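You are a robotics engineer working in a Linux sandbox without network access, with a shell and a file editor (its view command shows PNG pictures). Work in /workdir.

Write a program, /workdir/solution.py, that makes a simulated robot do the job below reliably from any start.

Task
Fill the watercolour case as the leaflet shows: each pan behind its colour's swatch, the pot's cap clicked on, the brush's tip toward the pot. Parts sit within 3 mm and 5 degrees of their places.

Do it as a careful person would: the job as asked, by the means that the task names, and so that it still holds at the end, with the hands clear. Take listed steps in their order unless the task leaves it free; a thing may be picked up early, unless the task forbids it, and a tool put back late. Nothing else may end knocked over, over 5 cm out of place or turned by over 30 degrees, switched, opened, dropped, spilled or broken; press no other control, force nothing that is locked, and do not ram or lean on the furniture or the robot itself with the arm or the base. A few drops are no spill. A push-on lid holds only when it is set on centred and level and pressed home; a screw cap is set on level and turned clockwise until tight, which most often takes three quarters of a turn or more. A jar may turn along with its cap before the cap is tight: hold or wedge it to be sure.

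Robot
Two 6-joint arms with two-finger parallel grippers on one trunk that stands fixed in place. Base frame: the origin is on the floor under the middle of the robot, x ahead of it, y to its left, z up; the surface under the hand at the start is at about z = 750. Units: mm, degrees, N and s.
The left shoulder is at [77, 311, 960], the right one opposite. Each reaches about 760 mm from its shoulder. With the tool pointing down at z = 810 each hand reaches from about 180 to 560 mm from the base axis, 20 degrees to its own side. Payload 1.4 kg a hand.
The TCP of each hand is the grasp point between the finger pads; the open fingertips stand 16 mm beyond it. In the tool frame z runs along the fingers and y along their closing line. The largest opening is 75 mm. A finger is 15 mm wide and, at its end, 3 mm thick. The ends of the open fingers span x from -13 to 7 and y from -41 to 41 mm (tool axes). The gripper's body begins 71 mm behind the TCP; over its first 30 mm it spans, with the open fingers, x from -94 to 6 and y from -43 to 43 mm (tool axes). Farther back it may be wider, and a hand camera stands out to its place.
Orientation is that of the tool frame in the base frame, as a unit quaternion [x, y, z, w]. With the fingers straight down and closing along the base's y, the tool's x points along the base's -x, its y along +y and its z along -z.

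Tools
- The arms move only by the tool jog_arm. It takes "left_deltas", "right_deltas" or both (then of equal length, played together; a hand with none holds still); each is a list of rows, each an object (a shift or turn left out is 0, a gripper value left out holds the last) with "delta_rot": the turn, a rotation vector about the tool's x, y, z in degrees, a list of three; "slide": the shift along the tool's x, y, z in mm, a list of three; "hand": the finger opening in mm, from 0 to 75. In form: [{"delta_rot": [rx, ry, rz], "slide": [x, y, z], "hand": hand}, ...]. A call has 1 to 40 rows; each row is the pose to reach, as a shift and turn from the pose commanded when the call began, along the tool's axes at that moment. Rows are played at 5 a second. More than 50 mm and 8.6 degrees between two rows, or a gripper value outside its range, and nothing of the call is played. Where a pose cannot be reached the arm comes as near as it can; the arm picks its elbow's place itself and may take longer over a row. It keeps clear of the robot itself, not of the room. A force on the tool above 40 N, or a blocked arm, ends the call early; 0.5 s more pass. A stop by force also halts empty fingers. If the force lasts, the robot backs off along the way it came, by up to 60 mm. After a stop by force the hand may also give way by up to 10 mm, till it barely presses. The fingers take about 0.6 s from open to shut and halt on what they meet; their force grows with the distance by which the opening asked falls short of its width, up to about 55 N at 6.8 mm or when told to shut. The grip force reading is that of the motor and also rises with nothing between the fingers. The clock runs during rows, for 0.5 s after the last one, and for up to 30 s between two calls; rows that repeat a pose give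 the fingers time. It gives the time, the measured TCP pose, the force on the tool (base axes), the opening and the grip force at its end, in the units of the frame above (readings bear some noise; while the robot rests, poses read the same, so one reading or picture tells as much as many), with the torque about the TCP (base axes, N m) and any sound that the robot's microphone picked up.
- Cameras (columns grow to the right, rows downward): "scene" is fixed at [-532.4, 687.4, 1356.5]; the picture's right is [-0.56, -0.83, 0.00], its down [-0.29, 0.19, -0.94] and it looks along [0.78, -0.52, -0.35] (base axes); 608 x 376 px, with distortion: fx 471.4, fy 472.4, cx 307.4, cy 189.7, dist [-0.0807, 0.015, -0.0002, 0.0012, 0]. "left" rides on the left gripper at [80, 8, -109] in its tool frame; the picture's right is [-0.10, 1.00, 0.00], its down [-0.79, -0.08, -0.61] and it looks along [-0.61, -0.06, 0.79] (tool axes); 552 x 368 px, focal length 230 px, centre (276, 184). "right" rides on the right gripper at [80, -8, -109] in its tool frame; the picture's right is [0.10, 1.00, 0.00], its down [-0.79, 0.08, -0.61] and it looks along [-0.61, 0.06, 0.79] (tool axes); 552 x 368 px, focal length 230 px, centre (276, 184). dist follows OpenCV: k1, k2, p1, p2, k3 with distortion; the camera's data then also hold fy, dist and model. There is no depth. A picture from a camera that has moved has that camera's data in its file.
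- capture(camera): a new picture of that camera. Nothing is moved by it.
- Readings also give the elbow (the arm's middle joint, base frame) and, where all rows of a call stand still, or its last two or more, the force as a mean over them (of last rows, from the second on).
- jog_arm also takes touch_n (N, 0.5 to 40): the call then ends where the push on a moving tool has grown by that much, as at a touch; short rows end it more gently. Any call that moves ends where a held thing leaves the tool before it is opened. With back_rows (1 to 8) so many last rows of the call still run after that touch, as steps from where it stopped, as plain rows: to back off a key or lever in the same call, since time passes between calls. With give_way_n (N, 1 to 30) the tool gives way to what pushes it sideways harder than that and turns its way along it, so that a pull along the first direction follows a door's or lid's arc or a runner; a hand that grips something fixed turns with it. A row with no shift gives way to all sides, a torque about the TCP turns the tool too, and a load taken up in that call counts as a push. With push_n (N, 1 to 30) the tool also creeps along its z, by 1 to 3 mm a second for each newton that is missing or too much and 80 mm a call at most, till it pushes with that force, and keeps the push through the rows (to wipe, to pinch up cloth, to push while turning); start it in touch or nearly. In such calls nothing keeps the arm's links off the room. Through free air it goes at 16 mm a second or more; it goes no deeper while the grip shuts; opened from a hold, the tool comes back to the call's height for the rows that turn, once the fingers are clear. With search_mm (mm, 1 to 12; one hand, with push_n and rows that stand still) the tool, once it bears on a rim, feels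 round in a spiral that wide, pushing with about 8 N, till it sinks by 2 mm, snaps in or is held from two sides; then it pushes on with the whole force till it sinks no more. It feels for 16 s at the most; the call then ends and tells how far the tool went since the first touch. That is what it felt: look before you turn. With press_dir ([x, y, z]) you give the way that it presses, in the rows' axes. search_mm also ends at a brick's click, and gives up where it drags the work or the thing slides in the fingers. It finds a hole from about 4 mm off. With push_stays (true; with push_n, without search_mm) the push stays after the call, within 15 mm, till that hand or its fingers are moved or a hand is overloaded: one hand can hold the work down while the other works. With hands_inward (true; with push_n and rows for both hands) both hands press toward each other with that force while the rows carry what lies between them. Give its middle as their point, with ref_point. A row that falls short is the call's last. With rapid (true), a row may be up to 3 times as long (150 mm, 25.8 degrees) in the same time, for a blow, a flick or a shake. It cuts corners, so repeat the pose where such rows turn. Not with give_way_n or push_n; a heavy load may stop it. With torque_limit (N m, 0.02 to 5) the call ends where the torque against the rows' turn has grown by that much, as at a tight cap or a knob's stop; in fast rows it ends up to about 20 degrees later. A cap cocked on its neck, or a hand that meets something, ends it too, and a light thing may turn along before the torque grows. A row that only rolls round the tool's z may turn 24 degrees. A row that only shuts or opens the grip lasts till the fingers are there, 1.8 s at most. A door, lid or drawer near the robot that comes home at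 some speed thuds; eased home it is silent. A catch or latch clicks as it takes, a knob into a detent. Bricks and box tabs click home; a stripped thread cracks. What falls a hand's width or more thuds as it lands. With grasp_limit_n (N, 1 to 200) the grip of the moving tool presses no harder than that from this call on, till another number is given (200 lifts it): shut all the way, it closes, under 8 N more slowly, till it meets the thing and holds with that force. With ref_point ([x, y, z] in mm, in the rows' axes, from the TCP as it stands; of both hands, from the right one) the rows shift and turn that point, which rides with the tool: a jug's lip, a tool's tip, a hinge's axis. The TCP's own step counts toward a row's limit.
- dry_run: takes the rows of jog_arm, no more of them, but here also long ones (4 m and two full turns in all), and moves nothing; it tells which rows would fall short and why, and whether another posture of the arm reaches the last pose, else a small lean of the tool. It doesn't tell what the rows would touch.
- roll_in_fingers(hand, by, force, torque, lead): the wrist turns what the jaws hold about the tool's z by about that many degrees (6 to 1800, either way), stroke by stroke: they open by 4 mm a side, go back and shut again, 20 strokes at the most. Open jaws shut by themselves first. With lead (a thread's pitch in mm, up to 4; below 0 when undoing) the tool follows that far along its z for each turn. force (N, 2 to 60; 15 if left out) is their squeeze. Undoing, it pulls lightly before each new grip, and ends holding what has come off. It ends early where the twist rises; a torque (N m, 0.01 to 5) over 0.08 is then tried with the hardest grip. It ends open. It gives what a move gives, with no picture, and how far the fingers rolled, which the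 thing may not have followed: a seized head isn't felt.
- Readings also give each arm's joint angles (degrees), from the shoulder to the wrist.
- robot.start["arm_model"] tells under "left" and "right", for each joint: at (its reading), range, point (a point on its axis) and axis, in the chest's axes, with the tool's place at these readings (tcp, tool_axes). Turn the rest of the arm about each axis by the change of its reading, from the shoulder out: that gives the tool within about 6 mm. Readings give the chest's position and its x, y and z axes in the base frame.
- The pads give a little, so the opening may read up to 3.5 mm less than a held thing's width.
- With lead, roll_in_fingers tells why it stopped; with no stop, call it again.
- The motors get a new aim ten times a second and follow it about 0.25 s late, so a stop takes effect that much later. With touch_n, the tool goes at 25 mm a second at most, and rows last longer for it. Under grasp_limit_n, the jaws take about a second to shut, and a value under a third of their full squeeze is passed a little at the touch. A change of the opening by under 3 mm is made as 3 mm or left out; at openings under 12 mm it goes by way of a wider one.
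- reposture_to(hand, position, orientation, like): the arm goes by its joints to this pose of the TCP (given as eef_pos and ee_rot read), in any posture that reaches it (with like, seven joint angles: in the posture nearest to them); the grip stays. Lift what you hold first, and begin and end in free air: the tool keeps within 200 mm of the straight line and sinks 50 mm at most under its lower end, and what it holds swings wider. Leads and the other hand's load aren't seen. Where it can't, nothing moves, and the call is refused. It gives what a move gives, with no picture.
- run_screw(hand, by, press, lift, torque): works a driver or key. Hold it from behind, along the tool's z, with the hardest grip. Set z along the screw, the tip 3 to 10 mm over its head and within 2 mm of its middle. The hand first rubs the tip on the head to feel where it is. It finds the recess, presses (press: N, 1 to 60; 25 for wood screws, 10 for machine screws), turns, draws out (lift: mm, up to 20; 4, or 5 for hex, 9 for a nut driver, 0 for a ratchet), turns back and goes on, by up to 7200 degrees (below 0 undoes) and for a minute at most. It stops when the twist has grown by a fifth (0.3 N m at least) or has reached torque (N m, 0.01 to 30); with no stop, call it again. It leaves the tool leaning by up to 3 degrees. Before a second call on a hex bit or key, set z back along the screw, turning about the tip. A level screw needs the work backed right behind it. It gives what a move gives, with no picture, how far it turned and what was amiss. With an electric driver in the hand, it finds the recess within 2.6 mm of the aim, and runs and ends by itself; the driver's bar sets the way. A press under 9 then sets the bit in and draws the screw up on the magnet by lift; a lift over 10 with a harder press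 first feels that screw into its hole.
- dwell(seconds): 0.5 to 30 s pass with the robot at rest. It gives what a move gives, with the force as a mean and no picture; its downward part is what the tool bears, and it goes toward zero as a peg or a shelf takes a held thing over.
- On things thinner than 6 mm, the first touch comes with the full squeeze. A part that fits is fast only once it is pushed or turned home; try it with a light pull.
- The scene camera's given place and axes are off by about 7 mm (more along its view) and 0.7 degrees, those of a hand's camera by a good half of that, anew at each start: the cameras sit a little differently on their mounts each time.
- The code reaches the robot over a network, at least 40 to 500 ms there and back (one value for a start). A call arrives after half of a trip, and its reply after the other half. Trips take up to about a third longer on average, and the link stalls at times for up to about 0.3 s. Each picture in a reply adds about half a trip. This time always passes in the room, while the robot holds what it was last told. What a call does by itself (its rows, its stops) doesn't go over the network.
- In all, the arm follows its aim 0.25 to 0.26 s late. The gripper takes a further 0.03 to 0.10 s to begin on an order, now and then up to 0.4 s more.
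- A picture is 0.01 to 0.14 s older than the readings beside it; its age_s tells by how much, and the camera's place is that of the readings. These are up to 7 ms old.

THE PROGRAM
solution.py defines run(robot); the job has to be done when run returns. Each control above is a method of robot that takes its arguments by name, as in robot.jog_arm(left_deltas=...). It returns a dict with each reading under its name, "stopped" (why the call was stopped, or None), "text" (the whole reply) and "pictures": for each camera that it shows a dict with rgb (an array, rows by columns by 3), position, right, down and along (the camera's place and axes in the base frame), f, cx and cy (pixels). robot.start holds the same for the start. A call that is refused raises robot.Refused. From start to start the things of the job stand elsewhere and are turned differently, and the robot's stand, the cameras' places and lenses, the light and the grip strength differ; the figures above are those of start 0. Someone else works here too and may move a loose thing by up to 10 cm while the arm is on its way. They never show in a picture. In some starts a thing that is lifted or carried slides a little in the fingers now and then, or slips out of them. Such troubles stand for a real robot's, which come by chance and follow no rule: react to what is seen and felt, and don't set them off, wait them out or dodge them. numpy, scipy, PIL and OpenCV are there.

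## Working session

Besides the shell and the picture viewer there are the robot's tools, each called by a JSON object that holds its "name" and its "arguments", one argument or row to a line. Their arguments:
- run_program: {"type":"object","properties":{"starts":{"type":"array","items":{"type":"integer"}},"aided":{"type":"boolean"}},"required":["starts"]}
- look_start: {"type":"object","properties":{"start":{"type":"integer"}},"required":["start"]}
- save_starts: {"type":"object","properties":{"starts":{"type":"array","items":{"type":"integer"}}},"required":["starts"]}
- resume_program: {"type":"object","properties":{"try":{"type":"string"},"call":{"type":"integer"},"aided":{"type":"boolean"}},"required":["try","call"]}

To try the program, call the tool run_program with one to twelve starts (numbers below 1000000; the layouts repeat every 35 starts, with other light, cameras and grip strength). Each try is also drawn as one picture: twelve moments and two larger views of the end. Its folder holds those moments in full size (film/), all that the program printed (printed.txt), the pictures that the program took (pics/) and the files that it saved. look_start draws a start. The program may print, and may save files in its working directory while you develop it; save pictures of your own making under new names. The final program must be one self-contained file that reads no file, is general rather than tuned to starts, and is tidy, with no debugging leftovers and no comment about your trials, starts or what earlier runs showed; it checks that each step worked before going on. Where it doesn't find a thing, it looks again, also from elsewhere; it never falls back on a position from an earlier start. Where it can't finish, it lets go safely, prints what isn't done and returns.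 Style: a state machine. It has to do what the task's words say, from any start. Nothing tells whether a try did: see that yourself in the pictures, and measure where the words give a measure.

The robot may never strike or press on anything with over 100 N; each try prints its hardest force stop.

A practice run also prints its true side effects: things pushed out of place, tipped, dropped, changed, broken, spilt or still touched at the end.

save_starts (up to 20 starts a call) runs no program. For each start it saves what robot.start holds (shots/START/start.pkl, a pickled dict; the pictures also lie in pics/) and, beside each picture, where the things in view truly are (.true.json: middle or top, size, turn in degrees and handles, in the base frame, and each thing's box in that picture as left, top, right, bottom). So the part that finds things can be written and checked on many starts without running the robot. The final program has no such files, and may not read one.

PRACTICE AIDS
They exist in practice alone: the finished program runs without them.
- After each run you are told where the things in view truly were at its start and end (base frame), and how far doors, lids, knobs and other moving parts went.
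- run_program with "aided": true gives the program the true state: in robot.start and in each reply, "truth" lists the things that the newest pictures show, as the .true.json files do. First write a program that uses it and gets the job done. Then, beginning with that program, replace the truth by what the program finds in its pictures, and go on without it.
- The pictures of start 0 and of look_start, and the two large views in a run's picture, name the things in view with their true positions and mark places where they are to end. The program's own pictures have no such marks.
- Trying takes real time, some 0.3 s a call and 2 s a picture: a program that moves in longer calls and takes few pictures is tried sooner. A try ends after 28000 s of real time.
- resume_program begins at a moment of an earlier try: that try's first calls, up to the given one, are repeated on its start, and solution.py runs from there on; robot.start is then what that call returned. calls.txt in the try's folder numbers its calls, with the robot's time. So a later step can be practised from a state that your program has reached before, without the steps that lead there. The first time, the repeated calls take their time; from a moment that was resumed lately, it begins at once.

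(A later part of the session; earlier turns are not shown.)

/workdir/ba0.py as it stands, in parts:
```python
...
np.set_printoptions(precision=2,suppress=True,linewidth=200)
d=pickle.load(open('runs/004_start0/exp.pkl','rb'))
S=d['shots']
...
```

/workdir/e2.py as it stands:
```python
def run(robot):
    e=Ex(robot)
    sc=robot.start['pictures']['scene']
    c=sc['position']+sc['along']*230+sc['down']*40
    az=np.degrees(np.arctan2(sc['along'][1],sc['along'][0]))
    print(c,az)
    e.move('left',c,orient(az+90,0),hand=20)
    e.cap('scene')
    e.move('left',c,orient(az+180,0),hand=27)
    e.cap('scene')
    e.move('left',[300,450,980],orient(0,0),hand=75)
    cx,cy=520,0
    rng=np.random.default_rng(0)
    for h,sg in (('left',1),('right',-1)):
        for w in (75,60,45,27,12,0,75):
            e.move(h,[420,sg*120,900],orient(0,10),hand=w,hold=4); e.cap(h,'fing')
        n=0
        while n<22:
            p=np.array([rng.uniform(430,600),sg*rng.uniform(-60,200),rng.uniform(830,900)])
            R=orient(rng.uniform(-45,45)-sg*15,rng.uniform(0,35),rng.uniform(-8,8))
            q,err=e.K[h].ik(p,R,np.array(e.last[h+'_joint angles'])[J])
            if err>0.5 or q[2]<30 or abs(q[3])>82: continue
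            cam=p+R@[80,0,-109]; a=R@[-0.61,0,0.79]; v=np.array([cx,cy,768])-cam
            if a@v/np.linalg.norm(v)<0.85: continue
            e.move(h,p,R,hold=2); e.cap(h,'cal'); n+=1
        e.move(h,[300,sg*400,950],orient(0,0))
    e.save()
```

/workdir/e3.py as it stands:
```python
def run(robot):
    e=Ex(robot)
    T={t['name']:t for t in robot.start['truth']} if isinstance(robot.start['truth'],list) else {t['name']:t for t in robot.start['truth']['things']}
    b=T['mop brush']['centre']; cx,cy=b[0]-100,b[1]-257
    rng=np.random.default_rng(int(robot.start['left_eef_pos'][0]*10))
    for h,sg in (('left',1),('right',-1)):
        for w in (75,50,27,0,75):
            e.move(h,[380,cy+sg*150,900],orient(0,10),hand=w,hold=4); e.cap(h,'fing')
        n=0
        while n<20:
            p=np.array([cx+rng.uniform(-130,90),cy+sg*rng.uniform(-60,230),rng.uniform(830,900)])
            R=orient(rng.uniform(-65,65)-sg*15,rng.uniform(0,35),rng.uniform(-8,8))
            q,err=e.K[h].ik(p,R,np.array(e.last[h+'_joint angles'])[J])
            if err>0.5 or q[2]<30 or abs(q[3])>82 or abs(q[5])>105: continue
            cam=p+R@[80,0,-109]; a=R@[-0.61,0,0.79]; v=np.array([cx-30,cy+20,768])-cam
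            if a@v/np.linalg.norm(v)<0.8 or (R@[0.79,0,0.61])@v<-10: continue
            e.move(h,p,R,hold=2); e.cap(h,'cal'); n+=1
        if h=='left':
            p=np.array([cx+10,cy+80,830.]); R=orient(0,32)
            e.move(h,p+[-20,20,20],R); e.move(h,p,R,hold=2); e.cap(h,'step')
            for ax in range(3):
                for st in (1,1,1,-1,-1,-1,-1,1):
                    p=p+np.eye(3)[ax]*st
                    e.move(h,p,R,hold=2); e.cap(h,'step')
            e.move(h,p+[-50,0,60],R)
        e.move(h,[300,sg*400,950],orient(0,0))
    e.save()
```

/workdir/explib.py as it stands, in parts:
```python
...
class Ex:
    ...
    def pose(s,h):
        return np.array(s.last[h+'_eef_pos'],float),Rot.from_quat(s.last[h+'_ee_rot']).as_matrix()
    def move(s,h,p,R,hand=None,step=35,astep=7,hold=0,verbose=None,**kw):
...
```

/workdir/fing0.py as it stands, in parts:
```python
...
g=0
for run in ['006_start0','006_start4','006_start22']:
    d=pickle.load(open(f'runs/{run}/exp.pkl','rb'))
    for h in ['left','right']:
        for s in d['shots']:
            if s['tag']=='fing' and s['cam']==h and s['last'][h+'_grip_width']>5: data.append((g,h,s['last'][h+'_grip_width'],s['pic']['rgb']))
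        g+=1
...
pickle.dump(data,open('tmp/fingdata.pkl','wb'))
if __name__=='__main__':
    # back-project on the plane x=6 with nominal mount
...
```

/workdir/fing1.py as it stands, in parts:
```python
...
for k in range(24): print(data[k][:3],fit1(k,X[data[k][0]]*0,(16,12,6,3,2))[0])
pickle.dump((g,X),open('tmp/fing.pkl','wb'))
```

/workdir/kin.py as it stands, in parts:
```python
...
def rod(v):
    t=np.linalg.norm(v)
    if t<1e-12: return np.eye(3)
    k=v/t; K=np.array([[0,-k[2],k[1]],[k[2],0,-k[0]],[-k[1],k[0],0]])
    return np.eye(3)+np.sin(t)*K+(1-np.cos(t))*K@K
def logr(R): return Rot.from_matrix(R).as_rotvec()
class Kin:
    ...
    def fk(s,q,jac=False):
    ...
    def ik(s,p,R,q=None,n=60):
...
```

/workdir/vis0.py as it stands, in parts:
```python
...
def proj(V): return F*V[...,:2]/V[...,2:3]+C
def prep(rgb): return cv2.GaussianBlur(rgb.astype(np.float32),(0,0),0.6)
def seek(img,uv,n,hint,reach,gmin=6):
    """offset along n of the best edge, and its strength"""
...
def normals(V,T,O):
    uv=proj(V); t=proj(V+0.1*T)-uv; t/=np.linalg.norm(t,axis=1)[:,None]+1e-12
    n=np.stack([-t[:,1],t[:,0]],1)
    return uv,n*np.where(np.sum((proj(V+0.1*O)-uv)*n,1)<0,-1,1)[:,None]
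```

```bash
cd /workdir; cat > vis1.py <<'E'
from vis0 import *
import pickle,json,itertools
np.set_printoptions(precision=2,suppress=True,linewidth=200)
NAMES='yellow beige orange red pink purple blue teal green brown grey black'.split()
RGB=np.array([[238,226,70],[214,188,138],[240,142,62],[220,55,52],[238,130,190],[122,58,165],[75,100,205],[70,188,188],[98,166,72],[128,84,66],[135,146,160],[55,55,58]],float)
WHITE=np.array([225,225,220.]); WOOD=np.array([185,135,85.]); MAT=np.array([140,142,135.])
def unit(v): v=np.asarray(v,float); return v/np.linalg.norm(v,axis=-1,keepdims=True)
def mount(h):
    s=1 if h=='left' else -1
    a=unit([-0.6095,-0.0598*s,0.7905]); r=np.array([-0.0977*s,0.9952,0]); r=unit(r-a*(a@r))
    return np.array([80,8.*s,-108.8]),np.array([r,np.cross(a,r),a]).T
def grip_mask(h,w,x=np.zeros(6),margin=4):
    p,R=mount(h); p=p+x[:3]; R=R@rod(np.radians(x[3:6])); m=np.zeros((368,552),'u1')
    for s in (1,-1):
        pts=np.array([[6,0,16],[6,2.8,16],[6,7.9,-12],[6,21.5,-44],[6,24,-60],[6,24,-75],[-43,0,-44],[-3.4,0,16]])+[0,w/2,0]; pts[:,1]*=s
        cv2.fillPoly(m,[np.round(proj((pts-p)@R)).astype(np.int32)],1)
    pts=np.array([[6,-62,-56],[6,62,-56],[6,70,-130],[6,-70,-130]]); cv2.fillPoly(m,[np.round(proj((pts-p)@R)).astype(np.int32)],1)
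    return cv2.dilate(m,np.ones((2*margin+1,)*2,'u1'))
def blobs(rgb,mask):
    hsv=cv2.cvtColor(cv2.GaussianBlur(rgb,(0,0),0.8),cv2.COLOR_RGB2HSV_FULL).astype(float); H=hsv[...,0]*360/256; S=hsv[...,1]/255; V=hsv[...,2]
    out=[]
    for i,(h,dh,s) in {0:(56,9,.35),3:(0,10,.5),4:(328,16,.2),5:(278,20,.3),6:(228,16,.3),7:(178,22,.25),8:(103,25,.25)}.items():
        m=((np.abs((H-h+180)%360-180)<dh)&(S>s)&(V>50)&(mask==0)).astype('u1')
        n,l,st,c=cv2.connectedComponentsWithStats(m)
        for k in sorted(range(1,n),key=lambda k:-st[k,4])[:5]:
            if st[k,4]>=10: out.append((i,c[k]))
    return out
SW=np.array([[-6 if i<6 else -76,113-32.1*(i%6),0.] for i in range(12)])
def coarse(rgb,mask,Rc):
    """camera pose in the case frame from swatch blobs; Rc is the read camera orientation"""
    B=blobs(rgb,mask); 
    if len(B)<4: return None
    ids=np.array([b[0] for b in B]); uv=np.array([b[1] for b in B]); d=np.c_[(uv-C)/F,np.ones(len(B))]@Rc.T
    g=d[:,:2]/np.maximum(-d[:,2:],0.05); z=g@[1,1j]; m=SW[ids,:2]@[1,1j]; best=(0,)
    for a,b in itertools.combinations(range(len(B)),2):
        if ids[a]==ids[b]: continue
        k=(m[a]-m[b])/(z[a]-z[b])
        if not 40<abs(k)<450: continue
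        e=np.abs(m[a]+k*(z-z[a])-m); sc=sum(max(0,1-e[ids==i].min()/25) for i in set(ids))
        if sc>best[0]: best=(sc,k,m[a]-k*z[a],e)
    if best[0]<2.8: return None
    _,k,t,e=best; p0=np.array([t.real,t.imag,abs(k)]); R0=rod(np.array([0,0,np.angle(k)]))@Rc
    use=[np.where(ids==i)[0][e[ids==i].argmin()] for i in set(ids) if e[ids==i].min()<25]
    from scipy.optimize import least_squares
    f=lambda x:np.r_[(proj((SW[ids[use]]-p0-x[:3])@rod(np.radians(x[3:]))@R0)-uv[use]).ravel()/1.0,x[3:5]/3]
    x=least_squares(f,np.zeros(6),loss='cauchy',f_scale=2,max_nfev=40).x
    return p0+x[:3],rod(np.radians(x[3:]))@R0
def hidden(eye,P,boxes,margin=0.6,short=2.5):
    D=P-eye; L=np.linalg.norm(D,axis=1); inv=1/np.where(np.abs(D)<1e-9,1e-9,D)
    B=np.asarray(boxes,float); a=(B[None,:,0]-margin-eye)*inv[:,None]; b=(B[None,:,1]+margin-eye)*inv[:,None]
    t0=np.minimum(a,b).max(2); t1=np.maximum(a,b).min(2)
    return (t0<t1)&(t0<(1-short/L)[:,None])&(t1>0)
def seg(a,b,o,hint,cls,step=4,trim=1.5):
    a,b=np.array(a,float),np.array(b,float); L=np.linalg.norm(b-a); t=(b-a)/L
    n=int(round(L/step))+1
    s=np.linspace(trim,L-trim,n)
    return np.c_[a+s[:,None]*t,np.tile(np.r_[t,o,unit(hint),cls],(n,1))]
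E
cat > case1.py <<'E'
from vis1 import *
from scipy.optimize import least_squares
PN='xb xf y0 pitch sw sh hx hy th hf zf px py pz df cx cy'.split()
g0=np.array([-6,-76,113,32.1,13,5.5,92,140,6,6,8,19,12.5,18,0,0,0])
def case_edges(g,eye,pans):
    xb,xf,y0,pitch,sw,sh,hx,hy,th,hf,zf,px,py,pz=g[:14]; E=[]
    def rect(c,yaw,a,b,hint,cls,na,nb):
        u=np.array([np.cos(yaw),np.sin(yaw),0]); v=np.array([-u[1],u[0],0])
        for o,t,l,m,n in ((u,v,a,b,nb),(-u,v,a,b,nb),(v,u,b,a,na),(-v,u,b,a,na)):
            s=np.linspace(-m+2,m-2,n); E.append(np.c_[c+o*l+s[:,None]*t,np.tile(np.r_[t,o,unit(hint),cls],(n,1))])
    for i in range(12): rect(np.array([xb if i<6 else xf,y0-pitch*(i%6),0]),0,sh,sw,WHITE-RGB[i],0,3,6)
    for i,c,yaw in pans: rect(np.r_[c,pz-zf],yaw,px,py,WHITE-RGB[i],7,8,5)
    Z=np.array([0,0,1.])
    for o,l,m in (([1,0,0],hx,hy),([-1,0,0],hx,hy),([0,1,0],hy,hx),([0,-1,0],hy,hx)):
        o=np.array(o,float); t=np.cross(Z,o); s=np.linspace(-m+9,m-9,30)[:,None]*t
        def add(d,z,out,hint,cls): E.append(np.c_[o*d+z*Z+s,np.tile(np.r_[t,out,unit(hint),cls],(30,1))])
        if eye@o>(92 if abs(o[0]) else 140): add(l,-zf,-Z,[-0.2,0.4,1],1); add(l,hf,-Z,[-1,-0.8,-0.5],2)
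        else: add(l,hf,o,[-1,0,1],3)
        if eye@o<(86 if abs(o[0]) else 134): add(l-th,0,-o,[1,1,1],4); add(l-th,hf,-Z,[-1,-0.8,-0.5],5)
        else: add(l-th,hf,-o,WHITE-WOOD,6)
    return np.vstack(E)
BOX=[[[-92,-140,-8],[-86,140,6]],[[86,-140,-8],[92,140,6]],[[-92,134,-8],[92,140,6]],[[-92,-140,-8],[92,-134,6]],[[1,-65,0],[49,131,5]],[[-69,-65,0],[-21,131,5]],
 [[2,-127,0],[54,-77,10]],[[-69,-129,0],[-17,-75,8]]]+[[[58,y-3,0],[86,y+3,22]] for y in (89,49,-41,-106)]
def load(runs):
    V=[]
    for run in runs:
        d=pickle.load(open(f'runs/{run}/exp.pkl','rb')); s0=int(run.split('start')[1])
        T={}
        for c in ('scene','left','right'):
            for t in json.load(open(f'shots/{s0}/pics/000_{c}.true.json'))['things']: T[t['name']]=t
        cc=np.array(T['mop brush']['centre'])-[100,257,10]
        pans=[(NAMES.index(n.split()[0]),np.array(t['centre'][:2])-cc[:2],np.radians(t['yaw']+90)) for n,t in T.items() if 'pan' in n and (t['centre'][0]-cc[0]) in (0,-80) and abs(t['centre'][1]-cc[1]) in (195,262,329)]
        for s in d['shots']:
            if s['cam']=='scene': continue
            p=s['pic']; h=s['cam']; Rc=Rot.from_matrix(np.array([p['right'],p['down'],p['along']]).T).as_matrix()
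            V.append(dict(run=run,h=h,rgb=p['rgb'],pc=np.array(p['position']),Rc=Rc,cc=cc,pans=pans,last=s['last'],tag=s['tag'],mask=grip_mask(h,s['last'][h+'_grip_width'],margin=14)))
    return V
def track(v,g,p,R,reaches=(5,3,2,1.5)):
    img=prep(v['rgb'])
    for r in reaches:
        eye=p.copy(); E=case_edges(g,eye,v['pans']); Vc=(E[:,:3]-p)@R
        ok=Vc[:,2]>20; Vc[~ok,2]=20
        uv,n=normals(Vc,E[:,3:6]@R,E[:,6:9]@R); iu=np.clip(np.round(uv).astype(int),0,[551,367])
        hid=hidden(p,E[:,:3],BOX); hid[(E[:,12]>0)&(E[:,12]<7),:4]=False
        ok&=(uv[:,0]>4)&(uv[:,0]<547)&(uv[:,1]>4)&(uv[:,1]<363)&(v['mask'][iu[:,1],iu[:,0]]==0)&~hid.any(1)
        off,st=seek(img,uv,n,E[:,9:12],r); seen=ok.sum(); ok&=st>0; tgt=(uv+n*off[:,None])[ok]; n=n[ok]
        if ok.sum()<60: return None
        W=np.where(np.isin(E[ok,12],(0,7)),1,0.4)
        f=lambda x:W*np.sum((proj((E[ok,:3]-p-x[:3])@rod(np.radians(x[3:]))@R)-tgt)*n,1)/0.3
        o=least_squares(f,np.zeros(6),loss='cauchy',max_nfev=10); p=p+o.x[:3]; R=rod(np.radians(o.x[3:]))@R
    return dict(p=p,R=R,eye=eye,ok=ok,tgt=tgt,n=n,W=W,cls=E[ok,12],q=(np.abs(o.fun/W)*0.3<0.8).sum()/seen)
if __name__=='__main__':
    V=load(['004_start0','006_start0','006_start4','006_start22']); good=[]
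    for v in V:
        c=coarse(v['rgb'],v['mask'],v['Rc']); t=track(v,g0,*c) if c else None
        if t and t['q']>0.6: v.update(t); good.append(v)
        else: print('fail',v['run'],v['h'],v['tag'],t and t['q'])
    print(len(good),len(V)); g=g0.copy(); use=[v for v in good if v['tag']!='step']
    for it in range(4):
        H=np.zeros((len(g),)*2); b=np.zeros(len(g)); allr=[];allc=[]
        for v in use:
            def f(g,x):
                Vc=(case_edges(g,v['eye'],v['pans'])[v['ok'],:3]-v['p']-x[:3])@rod(np.radians(x[3:6]))@v['R']
                return v['W']*np.sum((C+g[15:17]+(proj(Vc)-C)*(1+g[14]/100)-v['tgt'])*v['n'],1)/0.3
            r=f(g,np.zeros(6)); Jg=np.array([(f(g+1e-4*e,np.zeros(6))-r)/1e-4 for e in np.eye(len(g))]).T; Jx=np.array([(f(g,1e-4*e)-r)/1e-4 for e in np.eye(6)]).T
            w=np.sqrt(1/(1+r**2))[:,None]; Jg*=w; Jx*=w; Jg-=Jx@np.linalg.lstsq(Jx,Jg,rcond=None)[0]
            H+=Jg.T@Jg; b+=Jg.T@(r*w[:,0]); allr.append(r*0.3/v['W']); allc.append(v['cls'])
        dg=-np.linalg.solve(H,b); print('free',dict(zip(PN,np.round(g+dg,2).tolist())))
        g[:14]-=np.linalg.solve(H[:14,:14],b[:14])*1.3; print(dict(zip(PN,np.round(g,2).tolist())))
        r=np.concatenate(allr); c=np.concatenate(allc); print([(k,int((c==k).sum()),round(float(np.median(r[c==k])),2),round(float(np.median(abs(r[c==k]))),2)) for k in range(8)])
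        for v in use: v.update(track(v,g,v['p'],v['R'],(2,1.5)))
    for v in good: v.update(track(v,g,v['p'],v['R'],(2,1.5)))
    pickle.dump((g,good),open('tmp/views.pkl','wb'))
E
export OMP_NUM_THREADS=1; time timeout 550 python3 case1.py
```

```text
fail 004_start0 left leaflet 0.17961783439490445
fail 004_start0 left leaflet 0.1945080091533181
fail 006_start0 left fing 0.567741935483871
fail 006_start0 left fing 0.586864406779661
fail 006_start0 left fing 0.5788336933045356
fail 006_start0 left cal 0.4903047091412742
fail 006_start0 left cal 0.33
fail 006_start0 left cal 0.27007299270072993
fail 006_start0 left step 0.3806228373702422
fail 006_start0 left step 0.4070175438596491
fail 006_start0 left step 0.3854166666666667
fail 006_start0 left step 0.3771626297577855
fail 006_start0 left step 0.3737024221453287
fail 006_start0 left step 0.3767123287671233
fail 006_start0 left step 0.3732876712328767
fail 006_start0 right cal 0.5058430717863105
fail 006_start0 right cal 0.38870431893687707
fail 006_start0 right cal None
fail 006_start4 left fing 0.5813008130081301
fail 006_start4 left cal 0.2800982800982801
fail 006_start4 left cal 0.4558011049723757
fail 006_start4 left cal 0.4782608695652174
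fail 006_start4 right cal 0.36693548387096775
fail 006_start4 right cal 0.17197452229299362
fail 006_start4 right cal 0.5723404255319149
fail 006_start4 right cal 0.5925925925925926
fail 006_start4 right cal 0.5732368896925859
fail 006_start4 right cal None
fail 006_start4 right cal 0.4924078091106291
fail 006_start4 right cal 0.49568221070811747
fail 006_start4 right cal 0.5383177570093458
fail 006_start4 right cal 0.46596858638743455
fail 006_start4 right cal 0.5443548387096774
fail 006_start22 left fing None
fail 006_start22 left fing None
fail 006_start22 left fing None
fail 006_start22 left fing None
fail 006_start22 left cal 0.5337837837837838
fail 006_start22 left cal 0.5632183908045977
fail 006_start22 left cal 0.5990566037735849
fail 006_start22 left cal 0.5205479452054794
fail 006_start22 left cal None
fail 006_start22 left cal 0.5967741935483871
fail 006_start22 left cal 0.5613496932515337
fail 006_start22 right cal 0.284375
fail 006_start22 right cal None
fail 006_start22 right cal 0.42278481012658226
fail 006_start22 right cal None
fail 006_start22 right cal None
fail 006_start22 right cal 0.5655296229802513
fail 006_start22 right cal 0.49230769230769234
189 240
free {'xb': -7.05, 'xf': -76.99, 'y0': 113.03, 'pitch': 32.06, 'sw': 12.92, 'sh': 5.35, 'hx': 92.13, 'hy': 140.04, 'th': 5.88, 'hf': 5.7, 'zf': 8.91, 'px': 18.6, 'py': 12.2, 'pz': 18.34, 'df': 0.0, 'cx': -0.15, 'cy': 0.23}
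{'xb': -7.36, 'xf': -77.31, 'y0': 113.02, 'pitch': 32.05, 'sw': 12.9, 'sh': 5.3, 'hx': 92.19, 'hy': 140.04, 'th': 5.84, 'hf': 5.6, 'zf': 9.2, 'px': 18.48, 'py': 12.11, 'pz': 18.43, 'df': 0.0, 'cx': 0.0, 'cy': 0.0}
[(0, 19112, 0.17, 0.21), (1, 2174, 0.26, 1.13), (2, 3056, 0.34, 0.64), (3, 5048, -0.02, 0.2), (4, 2967, 0.37, 0.5), (5, 4830, 0.08, 0.23), (6, 2425, -0.35, 0.63), (7, 8364, 0.23, 0.33)]
free {'xb': -7.57, 'xf': -77.49, 'y0': 113.05, 'pitch': 32.05, 'sw': 12.9, 'sh': 5.27, 'hx': 91.99, 'hy': 140.04, 'th': 5.75, 'hf': 5.59, 'zf': 9.84, 'px': 18.45, 'py': 12.05, 'pz': 19.02, 'df': 0.02, 'cx': -0.05, 'cy': -0.01}
{'xb': -7.64, 'xf': -77.54, 'y0': 113.06, 'pitch': 32.06, 'sw': 12.9, 'sh': 5.25, 'hx': 91.92, 'hy': 140.04, 'th': 5.72, 'hf': 5.59, 'zf': 10.03, 'px': 18.44, 'py': 12.04, 'pz': 19.2, 'df': 0.0, 'cx': 0.0, 'cy': 0.0}
[(0, 18287, 0.08, 0.16), (1, 2129, -0.23, 1.16), (2, 3606, 0.44, 0.52), (3, 5127, -0.04, 0.14), (4, 3090, 0.02, 0.16), (5, 4762, 0.04, 0.19), (6, 2719, -0.22, 0.4), (7, 8606, 0.07, 0.19)]
free {'xb': -7.7, 'xf': -77.57, 'y0': 113.07, 'pitch': 32.06, 'sw': 12.9, 'sh': 5.24, 'hx': 91.92, 'hy': 140.08, 'th': 5.71, 'hf': 5.55, 'zf': 10.2, 'px': 18.43, 'py': 12.01, 'pz': 19.37, 'df': -0.02, 'cx': -0.06, 'cy': -0.17}
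{'xb': -7.71, 'xf': -77.57, 'y0': 113.07, 'pitch': 32.06, 'sw': 12.9, 'sh': 5.23, 'hx': 91.9, 'hy': 140.09, 'th': 5.71, 'hf': 5.54, 'zf': 10.24, 'px': 18.42, 'py': 12.0, 'pz': 19.42, 'df': 0.0, 'cx': 0.0, 'cy': 0.0}
[(0, 18109, 0.05, 0.15), (1, 2238, -0.1, 1.14), (2, 3641, 0.06, 0.21), (3, 5126, -0.05, 0.12), (4, 3078, -0.05, 0.16), (5, 4797, -0.02, 0.19), (6, 2714, 0.02, 0.31), (7, 8626, 0.05, 0.18)]
free {'xb': -7.74, 'xf': -77.58, 'y0': 113.09, 'pitch': 32.06, 'sw': 12.9, 'sh': 5.23, 'hx': 91.92, 'hy': 140.12, 'th': 5.71, 'hf': 5.53, 'zf': 10.36, 'px': 18.41, 'py': 11.99, 'pz': 19.54, 'df': -0.01, 'cx': -0.08, 'cy': -0.15}
{'xb': -7.74, 'xf': -77.57, 'y0': 113.09, 'pitch': 32.06, 'sw': 12.9, 'sh': 5.22, 'hx': 91.91, 'hy': 140.13, 'th': 5.71, 'hf': 5.53, 'zf': 10.38, 'px': 18.41, 'py': 11.99, 'pz': 19.57, 'df': 0.0, 'cx': 0.0, 'cy': 0.0}
[(0, 18081, 0.04, 0.15), (1, 2210, -0.13, 1.12), (2, 3642, 0.03, 0.2), (3, 5132, -0.06, 0.12), (4, 3089, -0.07, 0.16), (5, 4795, -0.02, 0.18), (6, 2706, 0.03, 0.31), (7, 8633, 0.04, 0.18)]
real	1m18.805s
user	1m17.723s
sys	0m2.005s
```

```bash
cd /workdir; cat > tmp/o.py <<'E'
import sys; sys.path.insert(0,'.')
from case1 import *
g,V=pickle.load(open('tmp/views.pkl','rb'))
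def ortho(v,z,box,sc=8):
    X,Y=np.meshgrid(np.arange(box[1],box[0],-1/sc),np.arange(box[3],box[2],-1/sc),indexing='ij')
    uv=proj((np.stack([X,Y,X*0+z],-1)-v['p'])@v['R'])
    im=cv2.remap(v['rgb'][:,:,::-1],uv.astype('f'),None,cv2.INTER_CUBIC)
    for x in range(box[0]//10*10+10,box[1],10): cv2.putText(im,str(x),(0,(box[1]-x)*sc+4),0,0.4,(0,0,255)); cv2.line(im,(30,(box[1]-x)*sc),(40,(box[1]-x)*sc),(0,0,255))
    for y in range(box[2]//10*10+10,box[3],10): cv2.putText(im,str(y),((box[3]-y)*sc-10,12),0,0.4,(0,0,255)); cv2.line(im,((box[3]-y)*sc,14),((box[3]-y)*sc,24),(0,0,255))
    return im
if __name__=='__main__':
  for i,v in enumerate(V):
    if v['run'][:10] in('004_start0','006_start0') and v['tag'] not in('step','fing'): print(i,v['h'],v['p'],v['R'][:,2],round(v['q'],2))
E
python3 tmp/o.py
```

```text
0 left [-218.89  264.4   293.82] [ 0.7  -0.06 -0.71] 0.88
1 left [-130.7   118.48  248.07] [ 0.8  -0.06 -0.6 ] 0.92
2 left [-126.62  116.48  154.5 ] [ 0.81 -0.06 -0.59] 0.89
3 left [-141.96  114.3   184.  ] [ 0.63 -0.05 -0.77] 0.88
4 left [-89.95 145.35 154.71] [ 0.8  -0.06 -0.59] 0.81
5 left [-31.93 211.   223.96] [-0.12 -0.75 -0.65] 0.88
6 left [-33.8  211.71 163.85] [-0.12 -0.75 -0.65] 0.85
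7 right [-198.44 -109.11  297.19] [ 0.6   0.07 -0.8 ] 0.88
8 right [-113.18 -232.18  229.82] [-0.06  0.95 -0.3 ] 0.9
9 right [-113.16 -232.26  229.8 ] [-0.06  0.95 -0.3 ] 0.92
10 right [-137.56  -91.76  211.91] [ 0.73  0.07 -0.68] 0.93
11 right [-96.95 -90.87 171.78] [ 0.73  0.07 -0.68] 0.95
12 right [-73.23 -90.81 151.94] [ 0.83  0.07 -0.56] 0.89
15 left [-93.24 201.92 219.34] [ 0.24 -0.62 -0.75] 0.88
16 left [-174.13  211.16  162.84] [ 0.41 -0.78 -0.48] 0.79
17 left [-202.61   47.48  136.76] [ 0.85  0.36 -0.38] 0.9
18 left [-234.34  -73.96  156.41] [ 0.86  0.24 -0.45] 0.88
19 left [-192.22  104.34  192.78] [ 0.81  0.13 -0.57] 0.88
20 left [-146.98   51.58  181.21] [ 0.74  0.33 -0.58] 0.94
21 left [-241.03  135.86  131.8 ] [ 0.9  -0.04 -0.43] 0.82
22 left [-224.64  191.52  201.05] [ 0.81  0.03 -0.58] 0.83
23 left [-169.03  -18.98  186.67] [ 0.58  0.46 -0.68] 0.94
24 left [-178.24  115.45  181.5 ] [ 0.7  -0.58 -0.42] 0.84
25 left [-209.75  265.03  160.04] [ 0.72 -0.59 -0.37] 0.76
26 left [-190.82  143.23  128.21] [ 0.88 -0.15 -0.45] 0.75
27 left [-132.08   80.33  141.  ] [ 0.76 -0.43 -0.49] 0.88
28 left [-217.82   53.81  209.34] [ 0.74  0.29 -0.61] 0.88
29 left [-221.71  177.75  152.38] [ 0.93 -0.09 -0.36] 0.78
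30 left [-185.     95.51  212.53] [ 0.72 -0.05 -0.69] 0.87
31 left [-213.57  -35.85  166.85] [ 0.89  0.17 -0.43] 0.9
55 right [-93.65 -92.15 165.5 ] [ 0.54  0.59 -0.61] 0.84
56 right [-161.44 -109.13  168.64] [ 0.46  0.62 -0.64] 0.72
57 right [-136.21 -126.27  174.7 ] [ 0.27  0.72 -0.64] 0.89
58 right [-114.68 -164.64  144.13] [ 0.57  0.64 -0.51] 0.79
59 right [-141.93  -64.19  197.63] [ 0.52  0.4  -0.76] 0.88
60 right [-209.69  -91.26  205.3 ] [ 0.69  0.48 -0.54] 0.86
61 right [-193.98 -100.01  175.52] [ 0.7  -0.01 -0.71] 0.89
62 right [ -71.87 -139.47  183.91] [ 0.08  0.87 -0.5 ] 0.88
63 right [-163.35   49.21  188.24] [ 0.86 -0.09 -0.51] 0.93
64 right [-212.53 -246.04  202.82] [ 0.63  0.59 -0.51] 0.87
65 right [-232.52   16.47  174.6 ] [ 0.91  0.05 -0.41] 0.92
66 right [-142.72 -139.64  163.02] [ 0.79  0.5  -0.35] 0.85
67 right [ -65.88 -137.89  201.  ] [ 0.54  0.67 -0.52] 0.91
68 right [-58.98 -97.21 148.52] [ 0.44  0.82 -0.38] 0.92
69 right [-202.76  -70.02  147.88] [ 0.53  0.77 -0.35] 0.92
70 right [-168.78   61.62  185.92] [ 0.54 -0.32 -0.78] 0.85
71 right [-133.73 -109.69  176.03] [ 0.73  0.23 -0.64] 0.89
```

```bash
cd /workdir; python3 - <<'E'
import sys; sys.path[:0]=['.','tmp']
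from o import *
box=(-95,100,-70,35)
cv2.imwrite('tmp/a.png',np.hstack([ortho(V[k],0,box,6) for k in (12,11,68)]))
E
```

```text
(no output)
```

View /workdir/tmp/a.png

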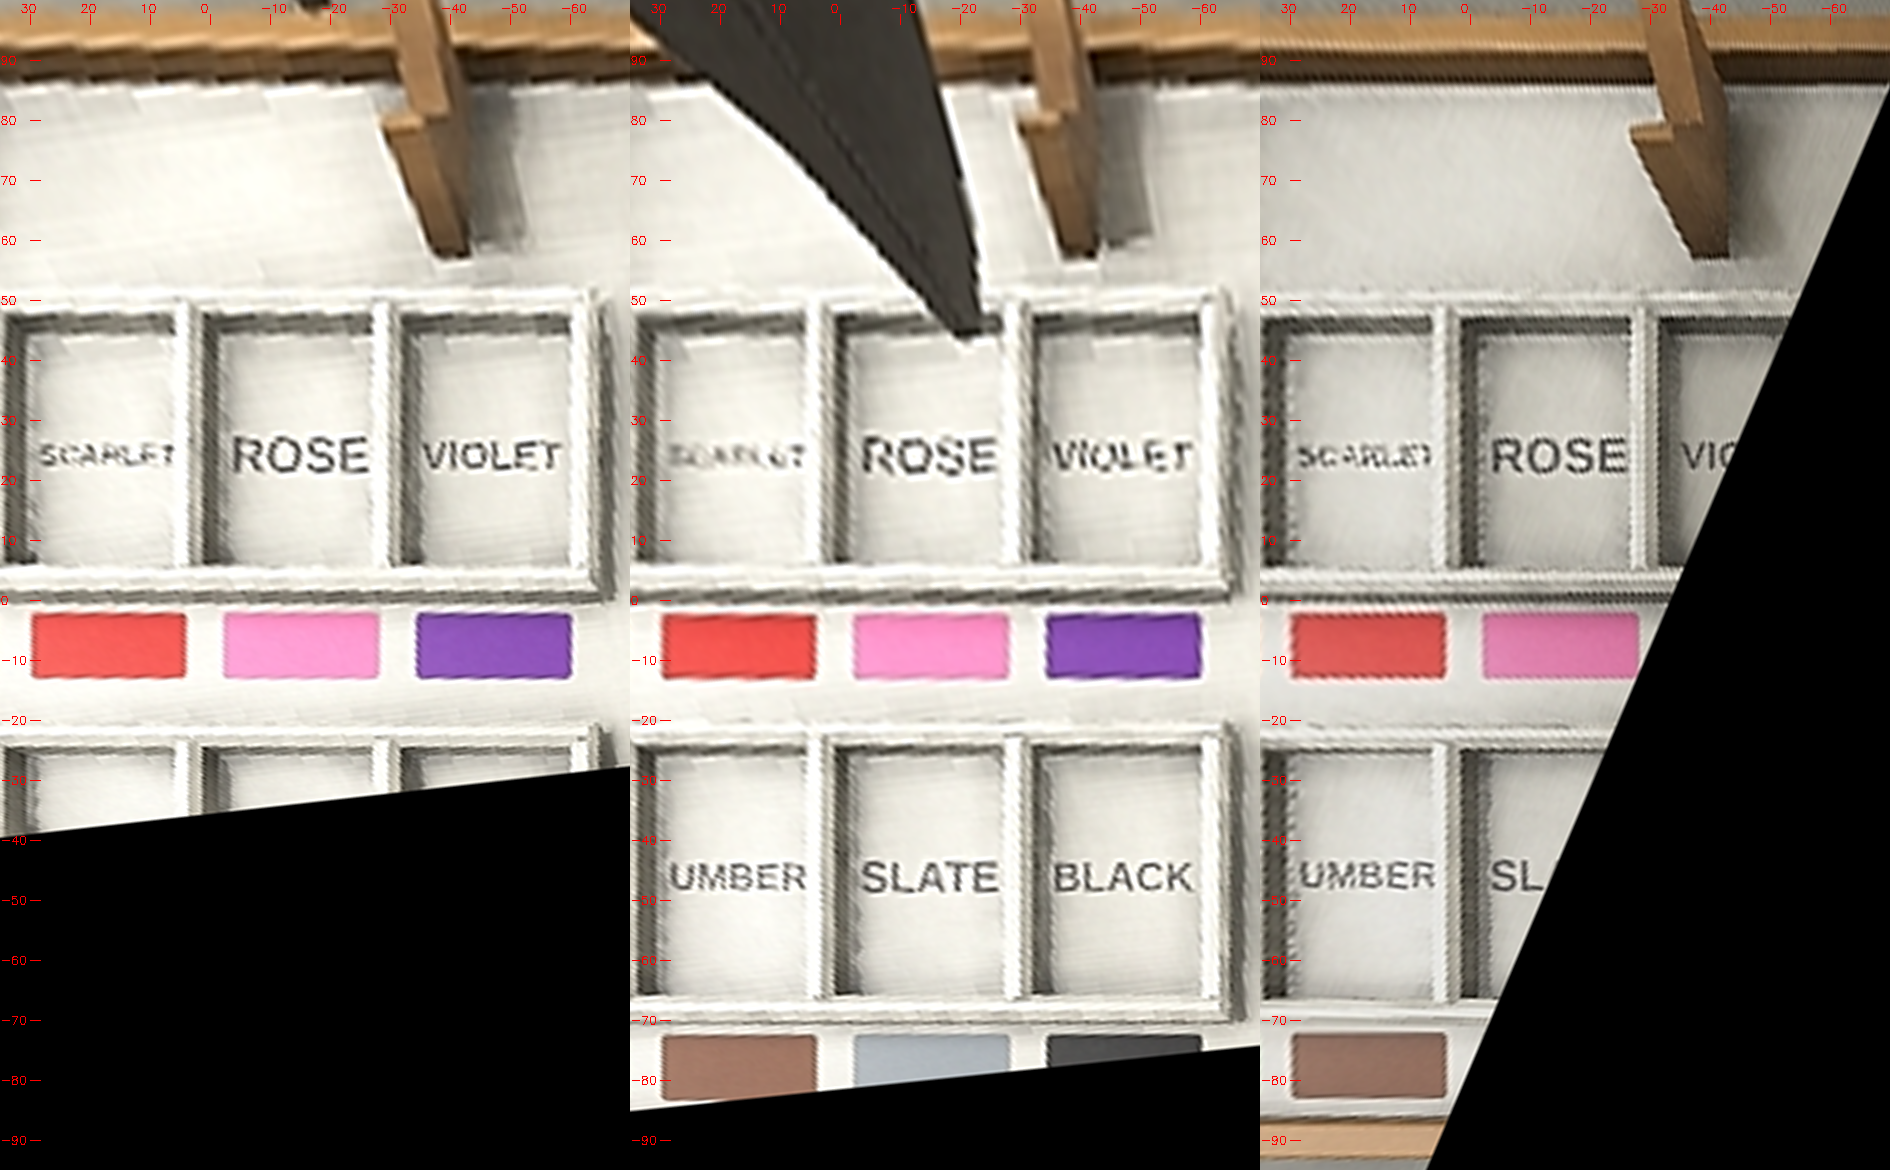

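```bash
cd /workdir; sed -i 's/^g0=np.array.*/g0=np.array([-7.7,-77.6,113.08,32.06,12.9,5.22,91.95,140.1,5.7,5.55,8.6,18.4,12.0,17.8,0,0,0])/' case1.py; sed -i 's/for it in range(4):/for it in range(0):/' case1.py; export OMP_NUM_THREADS=1; python3 case1.py | tail -22 | cut -c1-50 | paste - - - ; cat > kerr.py <<'E'
from vis1 import *
g,V=pickle.load(open('tmp/views.pkl','rb')); _,X=pickle.load(open('tmp/fing.pkl','rb')); X=X+[1.6,0,0,0,0,0,0]
D={}
for gi,(run,h) in enumerate([(r,h) for r in ['006_start0','006_start4','006_start22'] for h in ('left','right')]):
    st=pickle.load(open(f'runs/{run}/exp.pkl','rb')); K=Kin(st['start'],h); mp,mR=mount(h); mp=mp+X[gi,:3]; mR=mR@rod(np.radians(X[gi,3:6]))
    log=[l for l in st['log'] if l['h']==h]; rows=[]
    for v in V:
        if v['run']!=run or v['h']!=h: continue
        q=np.array(v['last'][h+'_joint angles'])[J]; pr=np.array(v['last'][h+'_eef_pos']); Rr=Rot.from_quat(v['last'][h+'_ee_rot']).as_matrix()
        Rt=v['R']@mR.T; pt=v['p']+v['cc']+[0,0,0.8]-Rt@mp
        k=[l['rep']['clock'] for l in log].index(v['last']['clock']); qp=np.array(log[k-1]['rep'][h+'_joint angles'])[J] if k else q
        rows.append(dict(q=q,qp=qp,pr=pr,Rr=Rr,pt=pt,Rt=Rt,tag=v['tag'],pc=v['pc'],Rc=v['Rc'],cmd=(log[k]['p'],log[k]['R'])))
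    D[run,h]=(K,rows)
    if __name__=='__main__':
        o=np.array([r['Rr'].T@(r['pc']-r['pr']) for r in rows]); print(run,h,'cam in tool',o.mean(0),o.std(0),'fk-read',np.std([K.fk(r['q'])[0]-r['pr'] for r in rows],0))
        e=np.array([np.r_[r['pt']-r['pr'],np.degrees(logr(r['Rt']@r['Rr'].T))] for r in rows]); print('   err',e.mean(0),e.std(0))
        if gi in (0,):
          for r in rows:
            if r['tag']=='cal':
                qr=K.ik(r['pr'],r['Rr'],r['q'])[0]; print(r['q'],K.ik(r['pt'],r['Rt'],r['q'])[0]-qr,np.sign(r['q']-r['qp']).astype(int),qr-K.ik(*r['cmd'],r['q'])[0])
        for r in rows:
            if r['tag']=='step' and gi==2: print(r['cmd'][0],r['pr']-r['cmd'][0],r['pr'],r['pt'],np.degrees(logr(r['Rt']@r['cmd'][1].T)))
E
python3 kerr.py
```

```text
fail 006_start0 left step 0.38434163701067614	fail 006_start0 left step 0.427536231884058	fail 006_start0 right cal 0.5862068965517241
fail 006_start0 right cal 0.3258426966292135	fail 006_start0 right cal None	fail 006_start4 left cal 0.2512315270935961
fail 006_start4 left cal 0.5266106442577031	fail 006_start4 right cal 0.325	fail 006_start4 right cal 0.17981072555205047
fail 006_start4 right cal None	fail 006_start4 right cal 0.5094339622641509	fail 006_start22 left fing None
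fail 006_start22 left fing None	fail 006_start22 left fing None	fail 006_start22 left fing None
fail 006_start22 left cal None	fail 006_start22 right cal 0.17582417582417584	fail 006_start22 right cal None
fail 006_start22 right cal 0.4123989218328841	fail 006_start22 right cal None	fail 006_start22 right cal None
208 240		
006_start0 left cam in tool [  79.9     6.51 -108.52] [0.48 0.39 0.25] fk-read [0.23 0.27 0.29]
   err [ 1.28 10.16 -5.59  4.53  2.48 -2.96] [1.26 1.53 2.35 0.54 0.43 0.35]
[ 33.1  49.7  55.3  68.1  86.9 -28.1] [-0.36  4.14 -6.77  6.23  1.45 -3.9 ] [ 1  1 -1  1 -1 -1] [ 0.07 -0.23  0.33 -0.29  0.53  0.27]
[ 33.1  25.6 100.4  30.5  75.2 -15.3] [-0.55  3.03 -3.82  4.89  1.06 -4.34] [ 0 -1  1 -1 -1  1] [ 0.08  0.05  0.33 -0.15  0.31 -0.09]
[ 40.7  39.1  82.1  47.3 118.4  63.9] [-0.71  2.77 -3.98  4.42  1.26 -4.47] [ 1  1 -1 -1  1  1] [ 0.02 -0.23  0.55 -0.54  0.03 -0.27]
[ 52.8  61.   38.9  70.2 113.8  71.4] [-0.62  5.68 -9.96  7.88  1.45 -4.49] [ 1  1 -1  1 -1  1] [ 0.25  0.    0.15 -0.25  0.33  0.17]
[ 32.2  33.4  83.2  47.5 101.2  47. ] [-0.44  3.09 -4.33  4.93  1.21 -4.08] [-1 -1  1 -1 -1 -1] [ 0.14 -0.    0.7  -0.73  0.46  0.37]
[ 32.9  50.2  57.2  63.2 104.9  60.3] [-0.34  3.92 -6.49  6.01  1.34 -4.1 ] [ 1  1 -1  1  1  1] [-0.13 -0.06  0.07 -0.2  -0.39 -0.2 ]
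[ 39.8  26.9 105.4  26.9 112.5  33.2] [-0.9   2.54 -3.25  4.05  0.75 -4.59] [ 1 -1  1 -1  1 -1] [-0.01  0.06  0.04  0.09 -0.1   0.38]
[ 28.7  22.3  98.8  44.4 104.8  28.1] [-0.48  2.99 -3.69  4.2   0.97 -4.25] [-1 -1 -1  1 -1 -1] [0.02 0.1  0.14 0.05 0.26 0.23]
[38.  47.5 64.  62.3 97.5 85.4] [-0.48  3.65 -5.85  5.86  1.54 -4.23] [ 1  1 -1  1 -1  1] [ 0.09 -0.63  1.   -0.83  0.49 -0.19]
[40.8 33.3 83.2 32.2 90.4  7.4] [-0.63  2.8  -3.67  4.72  1.07 -4.27] [ 1 -1  1 -1 -1 -1] [-0.02  0.29 -0.23  0.25  0.17  0.25]
[ 23.6  10.7 119.8  16.1  80.9  -4.9] [-0.45  3.25 -3.46  4.24  0.91 -4.01] [-1 -1  1 -1 -1 -1] [ 0.17  0.44 -0.3  -0.1   0.2   0.22]
[ 34.4  33.6  96.2  25.4 104.8  24.6] [-0.5   2.71 -3.96  4.86  0.86 -4.27] [ 1  1 -1  1  1  1] [-0.04 -0.31  0.55 -0.75 -0.02 -0.25]
[39.6 54.2 57.6 42.3 97.  11.9] [-0.43  4.09 -6.87  6.7   1.14 -4.05] [ 1  1 -1  1 -1 -1] [-0.17 -0.7   1.36 -1.11 -0.02  0.06]
[ 38.9  40.1  69.8  66.4 105.7  59.6] [-0.39  3.27 -4.93  5.08  1.33 -4.22] [-1  0 -1  1  1  1] [ 0.11 -0.21  0.66 -0.6   0.14 -0.1 ]
[ 31.5  17.9 112.1  19.7 105.8  26.8] [-0.44  2.83 -3.29  4.06  0.85 -4.22] [-1 -1  1 -1  1 -1] [ 0.17  0.02  0.16 -0.27  0.51 -0.07]
[35.8 46.2 61.  64.3 97.5 34.2] [-0.55  3.96 -6.42  6.16  1.29 -4.24] [ 1  1 -1  1 -1  1] [ 0.2  -0.53  0.69 -0.59  0.5   0.12]
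[ 50.1  64.6  29.4  76.  116.5  59.5] [ -0.74   8.53 -15.66  10.63   1.28  -4.54] [ 1 -1 -1  1  1  1] [ 0.08  0.58 -0.9   0.69  0.19 -0.05]
006_start0 right cam in tool [  80.5    -8.46 -109.04] [0.38 0.18 0.15] fk-read [0.17 0.21 0.23]
   err [-0.4  -2.78 -1.49  0.07  0.65  0.32] [0.74 1.47 2.37 0.37 0.52 0.17]
006_start4 left cam in tool [  79.84    8.99 -108.49] [0.51 0.32 0.31] fk-read [0.23 0.3  0.26]
   err [-0.78  1.82 -0.93  3.25 -0.3  -0.83] [0.88 0.85 0.8  0.17 0.35 0.52]
[530. 130. 830.] [ 0.2  0.9 -0.5] [530.2 130.9 829.5] [529.01 133.08 828.82] [ 3.52 -0.11 -0.48]
[531. 130. 830.] [ 0.6 -0.5  0.1] [531.6 129.5 830.1] [530.36 132.16 829.32] [ 3.45 -0.22 -0.54]
[532. 130. 830.] [ 0.4 -0.2  0.2] [532.4 129.8 830.2] [531.01 131.78 829.35] [ 3.47 -0.23 -0.52]
[533. 130. 830.] [ 1.1 -0.7  1.2] [534.1 129.3 831.2] [532.59 131.1  830.19] [ 3.44 -0.33 -0.53]
[532. 130. 830.] [ 0.4 -0.5 -0.5] [532.4 129.5 829.5] [531.05 131.72 828.55] [ 3.54 -0.05 -0.51]
[531. 130. 830.] [-0.5 -0.4 -0.5] [530.5 129.6 829.5] [529.22 132.27 828.25] [ 3.59  0.12 -0.5 ]
[530. 130. 830.] [-0.6 -0.1 -1. ] [529.4 129.9 829. ] [528.33 132.57 827.61] [ 3.6   0.17 -0.51]
[529. 130. 830.] [-0.2  0.  -1.1] [528.8 130.  828.9] [527.6  132.88 827.48] [ 3.61  0.19 -0.52]
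[530. 130. 830.] [-1.2  0.  -1.1] [528.8 130.  828.9] [527.56 132.84 827.5 ] [ 3.6   0.2  -0.53]
[530. 131. 830.] [-0.9 -0.7 -1. ] [529.1 130.3 829. ] [527.75 132.69 827.67] [ 3.6   0.16 -0.55]
[530. 132. 830.] [-1.  -1.  -1.3] [529.  131.  828.7] [527.5  132.84 827.48] [ 3.59  0.16 -0.54]
[530. 133. 830.] [-0.9  0.4 -1.5] [529.1 133.4 828.5] [526.92 133.8  827.27] [ 3.44  0.02 -0.54]
[530. 132. 830.] [-0.5 -0.1 -0.8] [529.5 131.9 829.2] [527.58 133.54 828.04] [ 3.4  -0.07 -0.53]
[530. 131. 830.] [-0.2  0.8 -0.6] [529.8 131.8 829.4] [527.98 133.31 828.43] [ 3.38 -0.15 -0.53]
[530. 130. 830.] [-0.3  0.8 -0.1] [529.7 130.8 829.9] [528.33 133.15 828.8 ] [ 3.34 -0.22 -0.52]
[530. 129. 830.] [0.  0.6 0.7] [530.  129.6 830.7] [528.87 132.3  829.76] [ 3.27 -0.31 -0.5 ]
[530. 130. 830.] [0.  0.9 0.5] [530.  130.9 830.5] [528.44 132.46 829.3 ] [ 3.29 -0.25 -0.53]
[530. 130. 831.] [ 0.1  0.9 -0.5] [530.1 130.9 830.5] [528.48 132.44 829.33] [ 3.29 -0.25 -0.51]
[530. 130. 832.] [-0.1  0.4 -1. ] [529.9 130.4 831. ] [528.47 132.43 829.62] [ 3.3  -0.21 -0.5 ]
[530. 130. 833.] [ 0.1  0.8 -0.7] [530.1 130.8 832.3] [528.47 132.41 830.69] [ 3.33 -0.16 -0.51]
[530. 130. 832.] [ 0.1  1.1 -0.1] [530.1 131.1 831.9] [528.42 132.41 830.62] [ 3.33 -0.16 -0.5 ]
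[530. 130. 831.] [-1.1  0.7 -0.4] [528.9 130.7 830.6] [527.59 132.81 829.66] [ 3.37 -0.03 -0.53]
[530. 130. 830.] [-0.6  1.2  0.6] [529.4 131.2 830.6] [527.95 132.62 829.76] [ 3.35 -0.12 -0.54]
[530. 130. 829.] [-0.1  0.7  1.2] [529.9 130.7 830.2] [528.29 132.46 829.33] [ 3.32 -0.18 -0.51]
[530. 130. 830.] [-0.3  0.   0.5] [529.7 130.  830.5] [528.33 132.44 829.32] [ 3.31 -0.17 -0.53]
006_start4 right cam in tool [  79.74   -7.64 -108.7 ] [0.21 0.4  0.19] fk-read [0.24 0.24 0.34]
   err [-0.53  2.87  1.83 -0.56 -1.87 -0.85] [0.95 1.09 0.78 0.24 0.28 0.25]
006_start22 left cam in tool [  81.73    7.76 -109.45] [0.25 0.58 0.28] fk-read [0.25 0.28 0.33]
   err [-0.95  0.93 -1.15  1.16 -0.15 -1.49] [0.9  1.13 1.05 0.17 0.29 0.1 ]
006_start22 right cam in tool [  80.69   -7.35 -108.95] [0.31 0.32 0.14] fk-read [0.21 0.29 0.36]
   err [-1.06 -4.88 -2.52 -1.42  1.86  0.43] [0.78 2.16 1.87 0.57 0.22 0.1 ]
```

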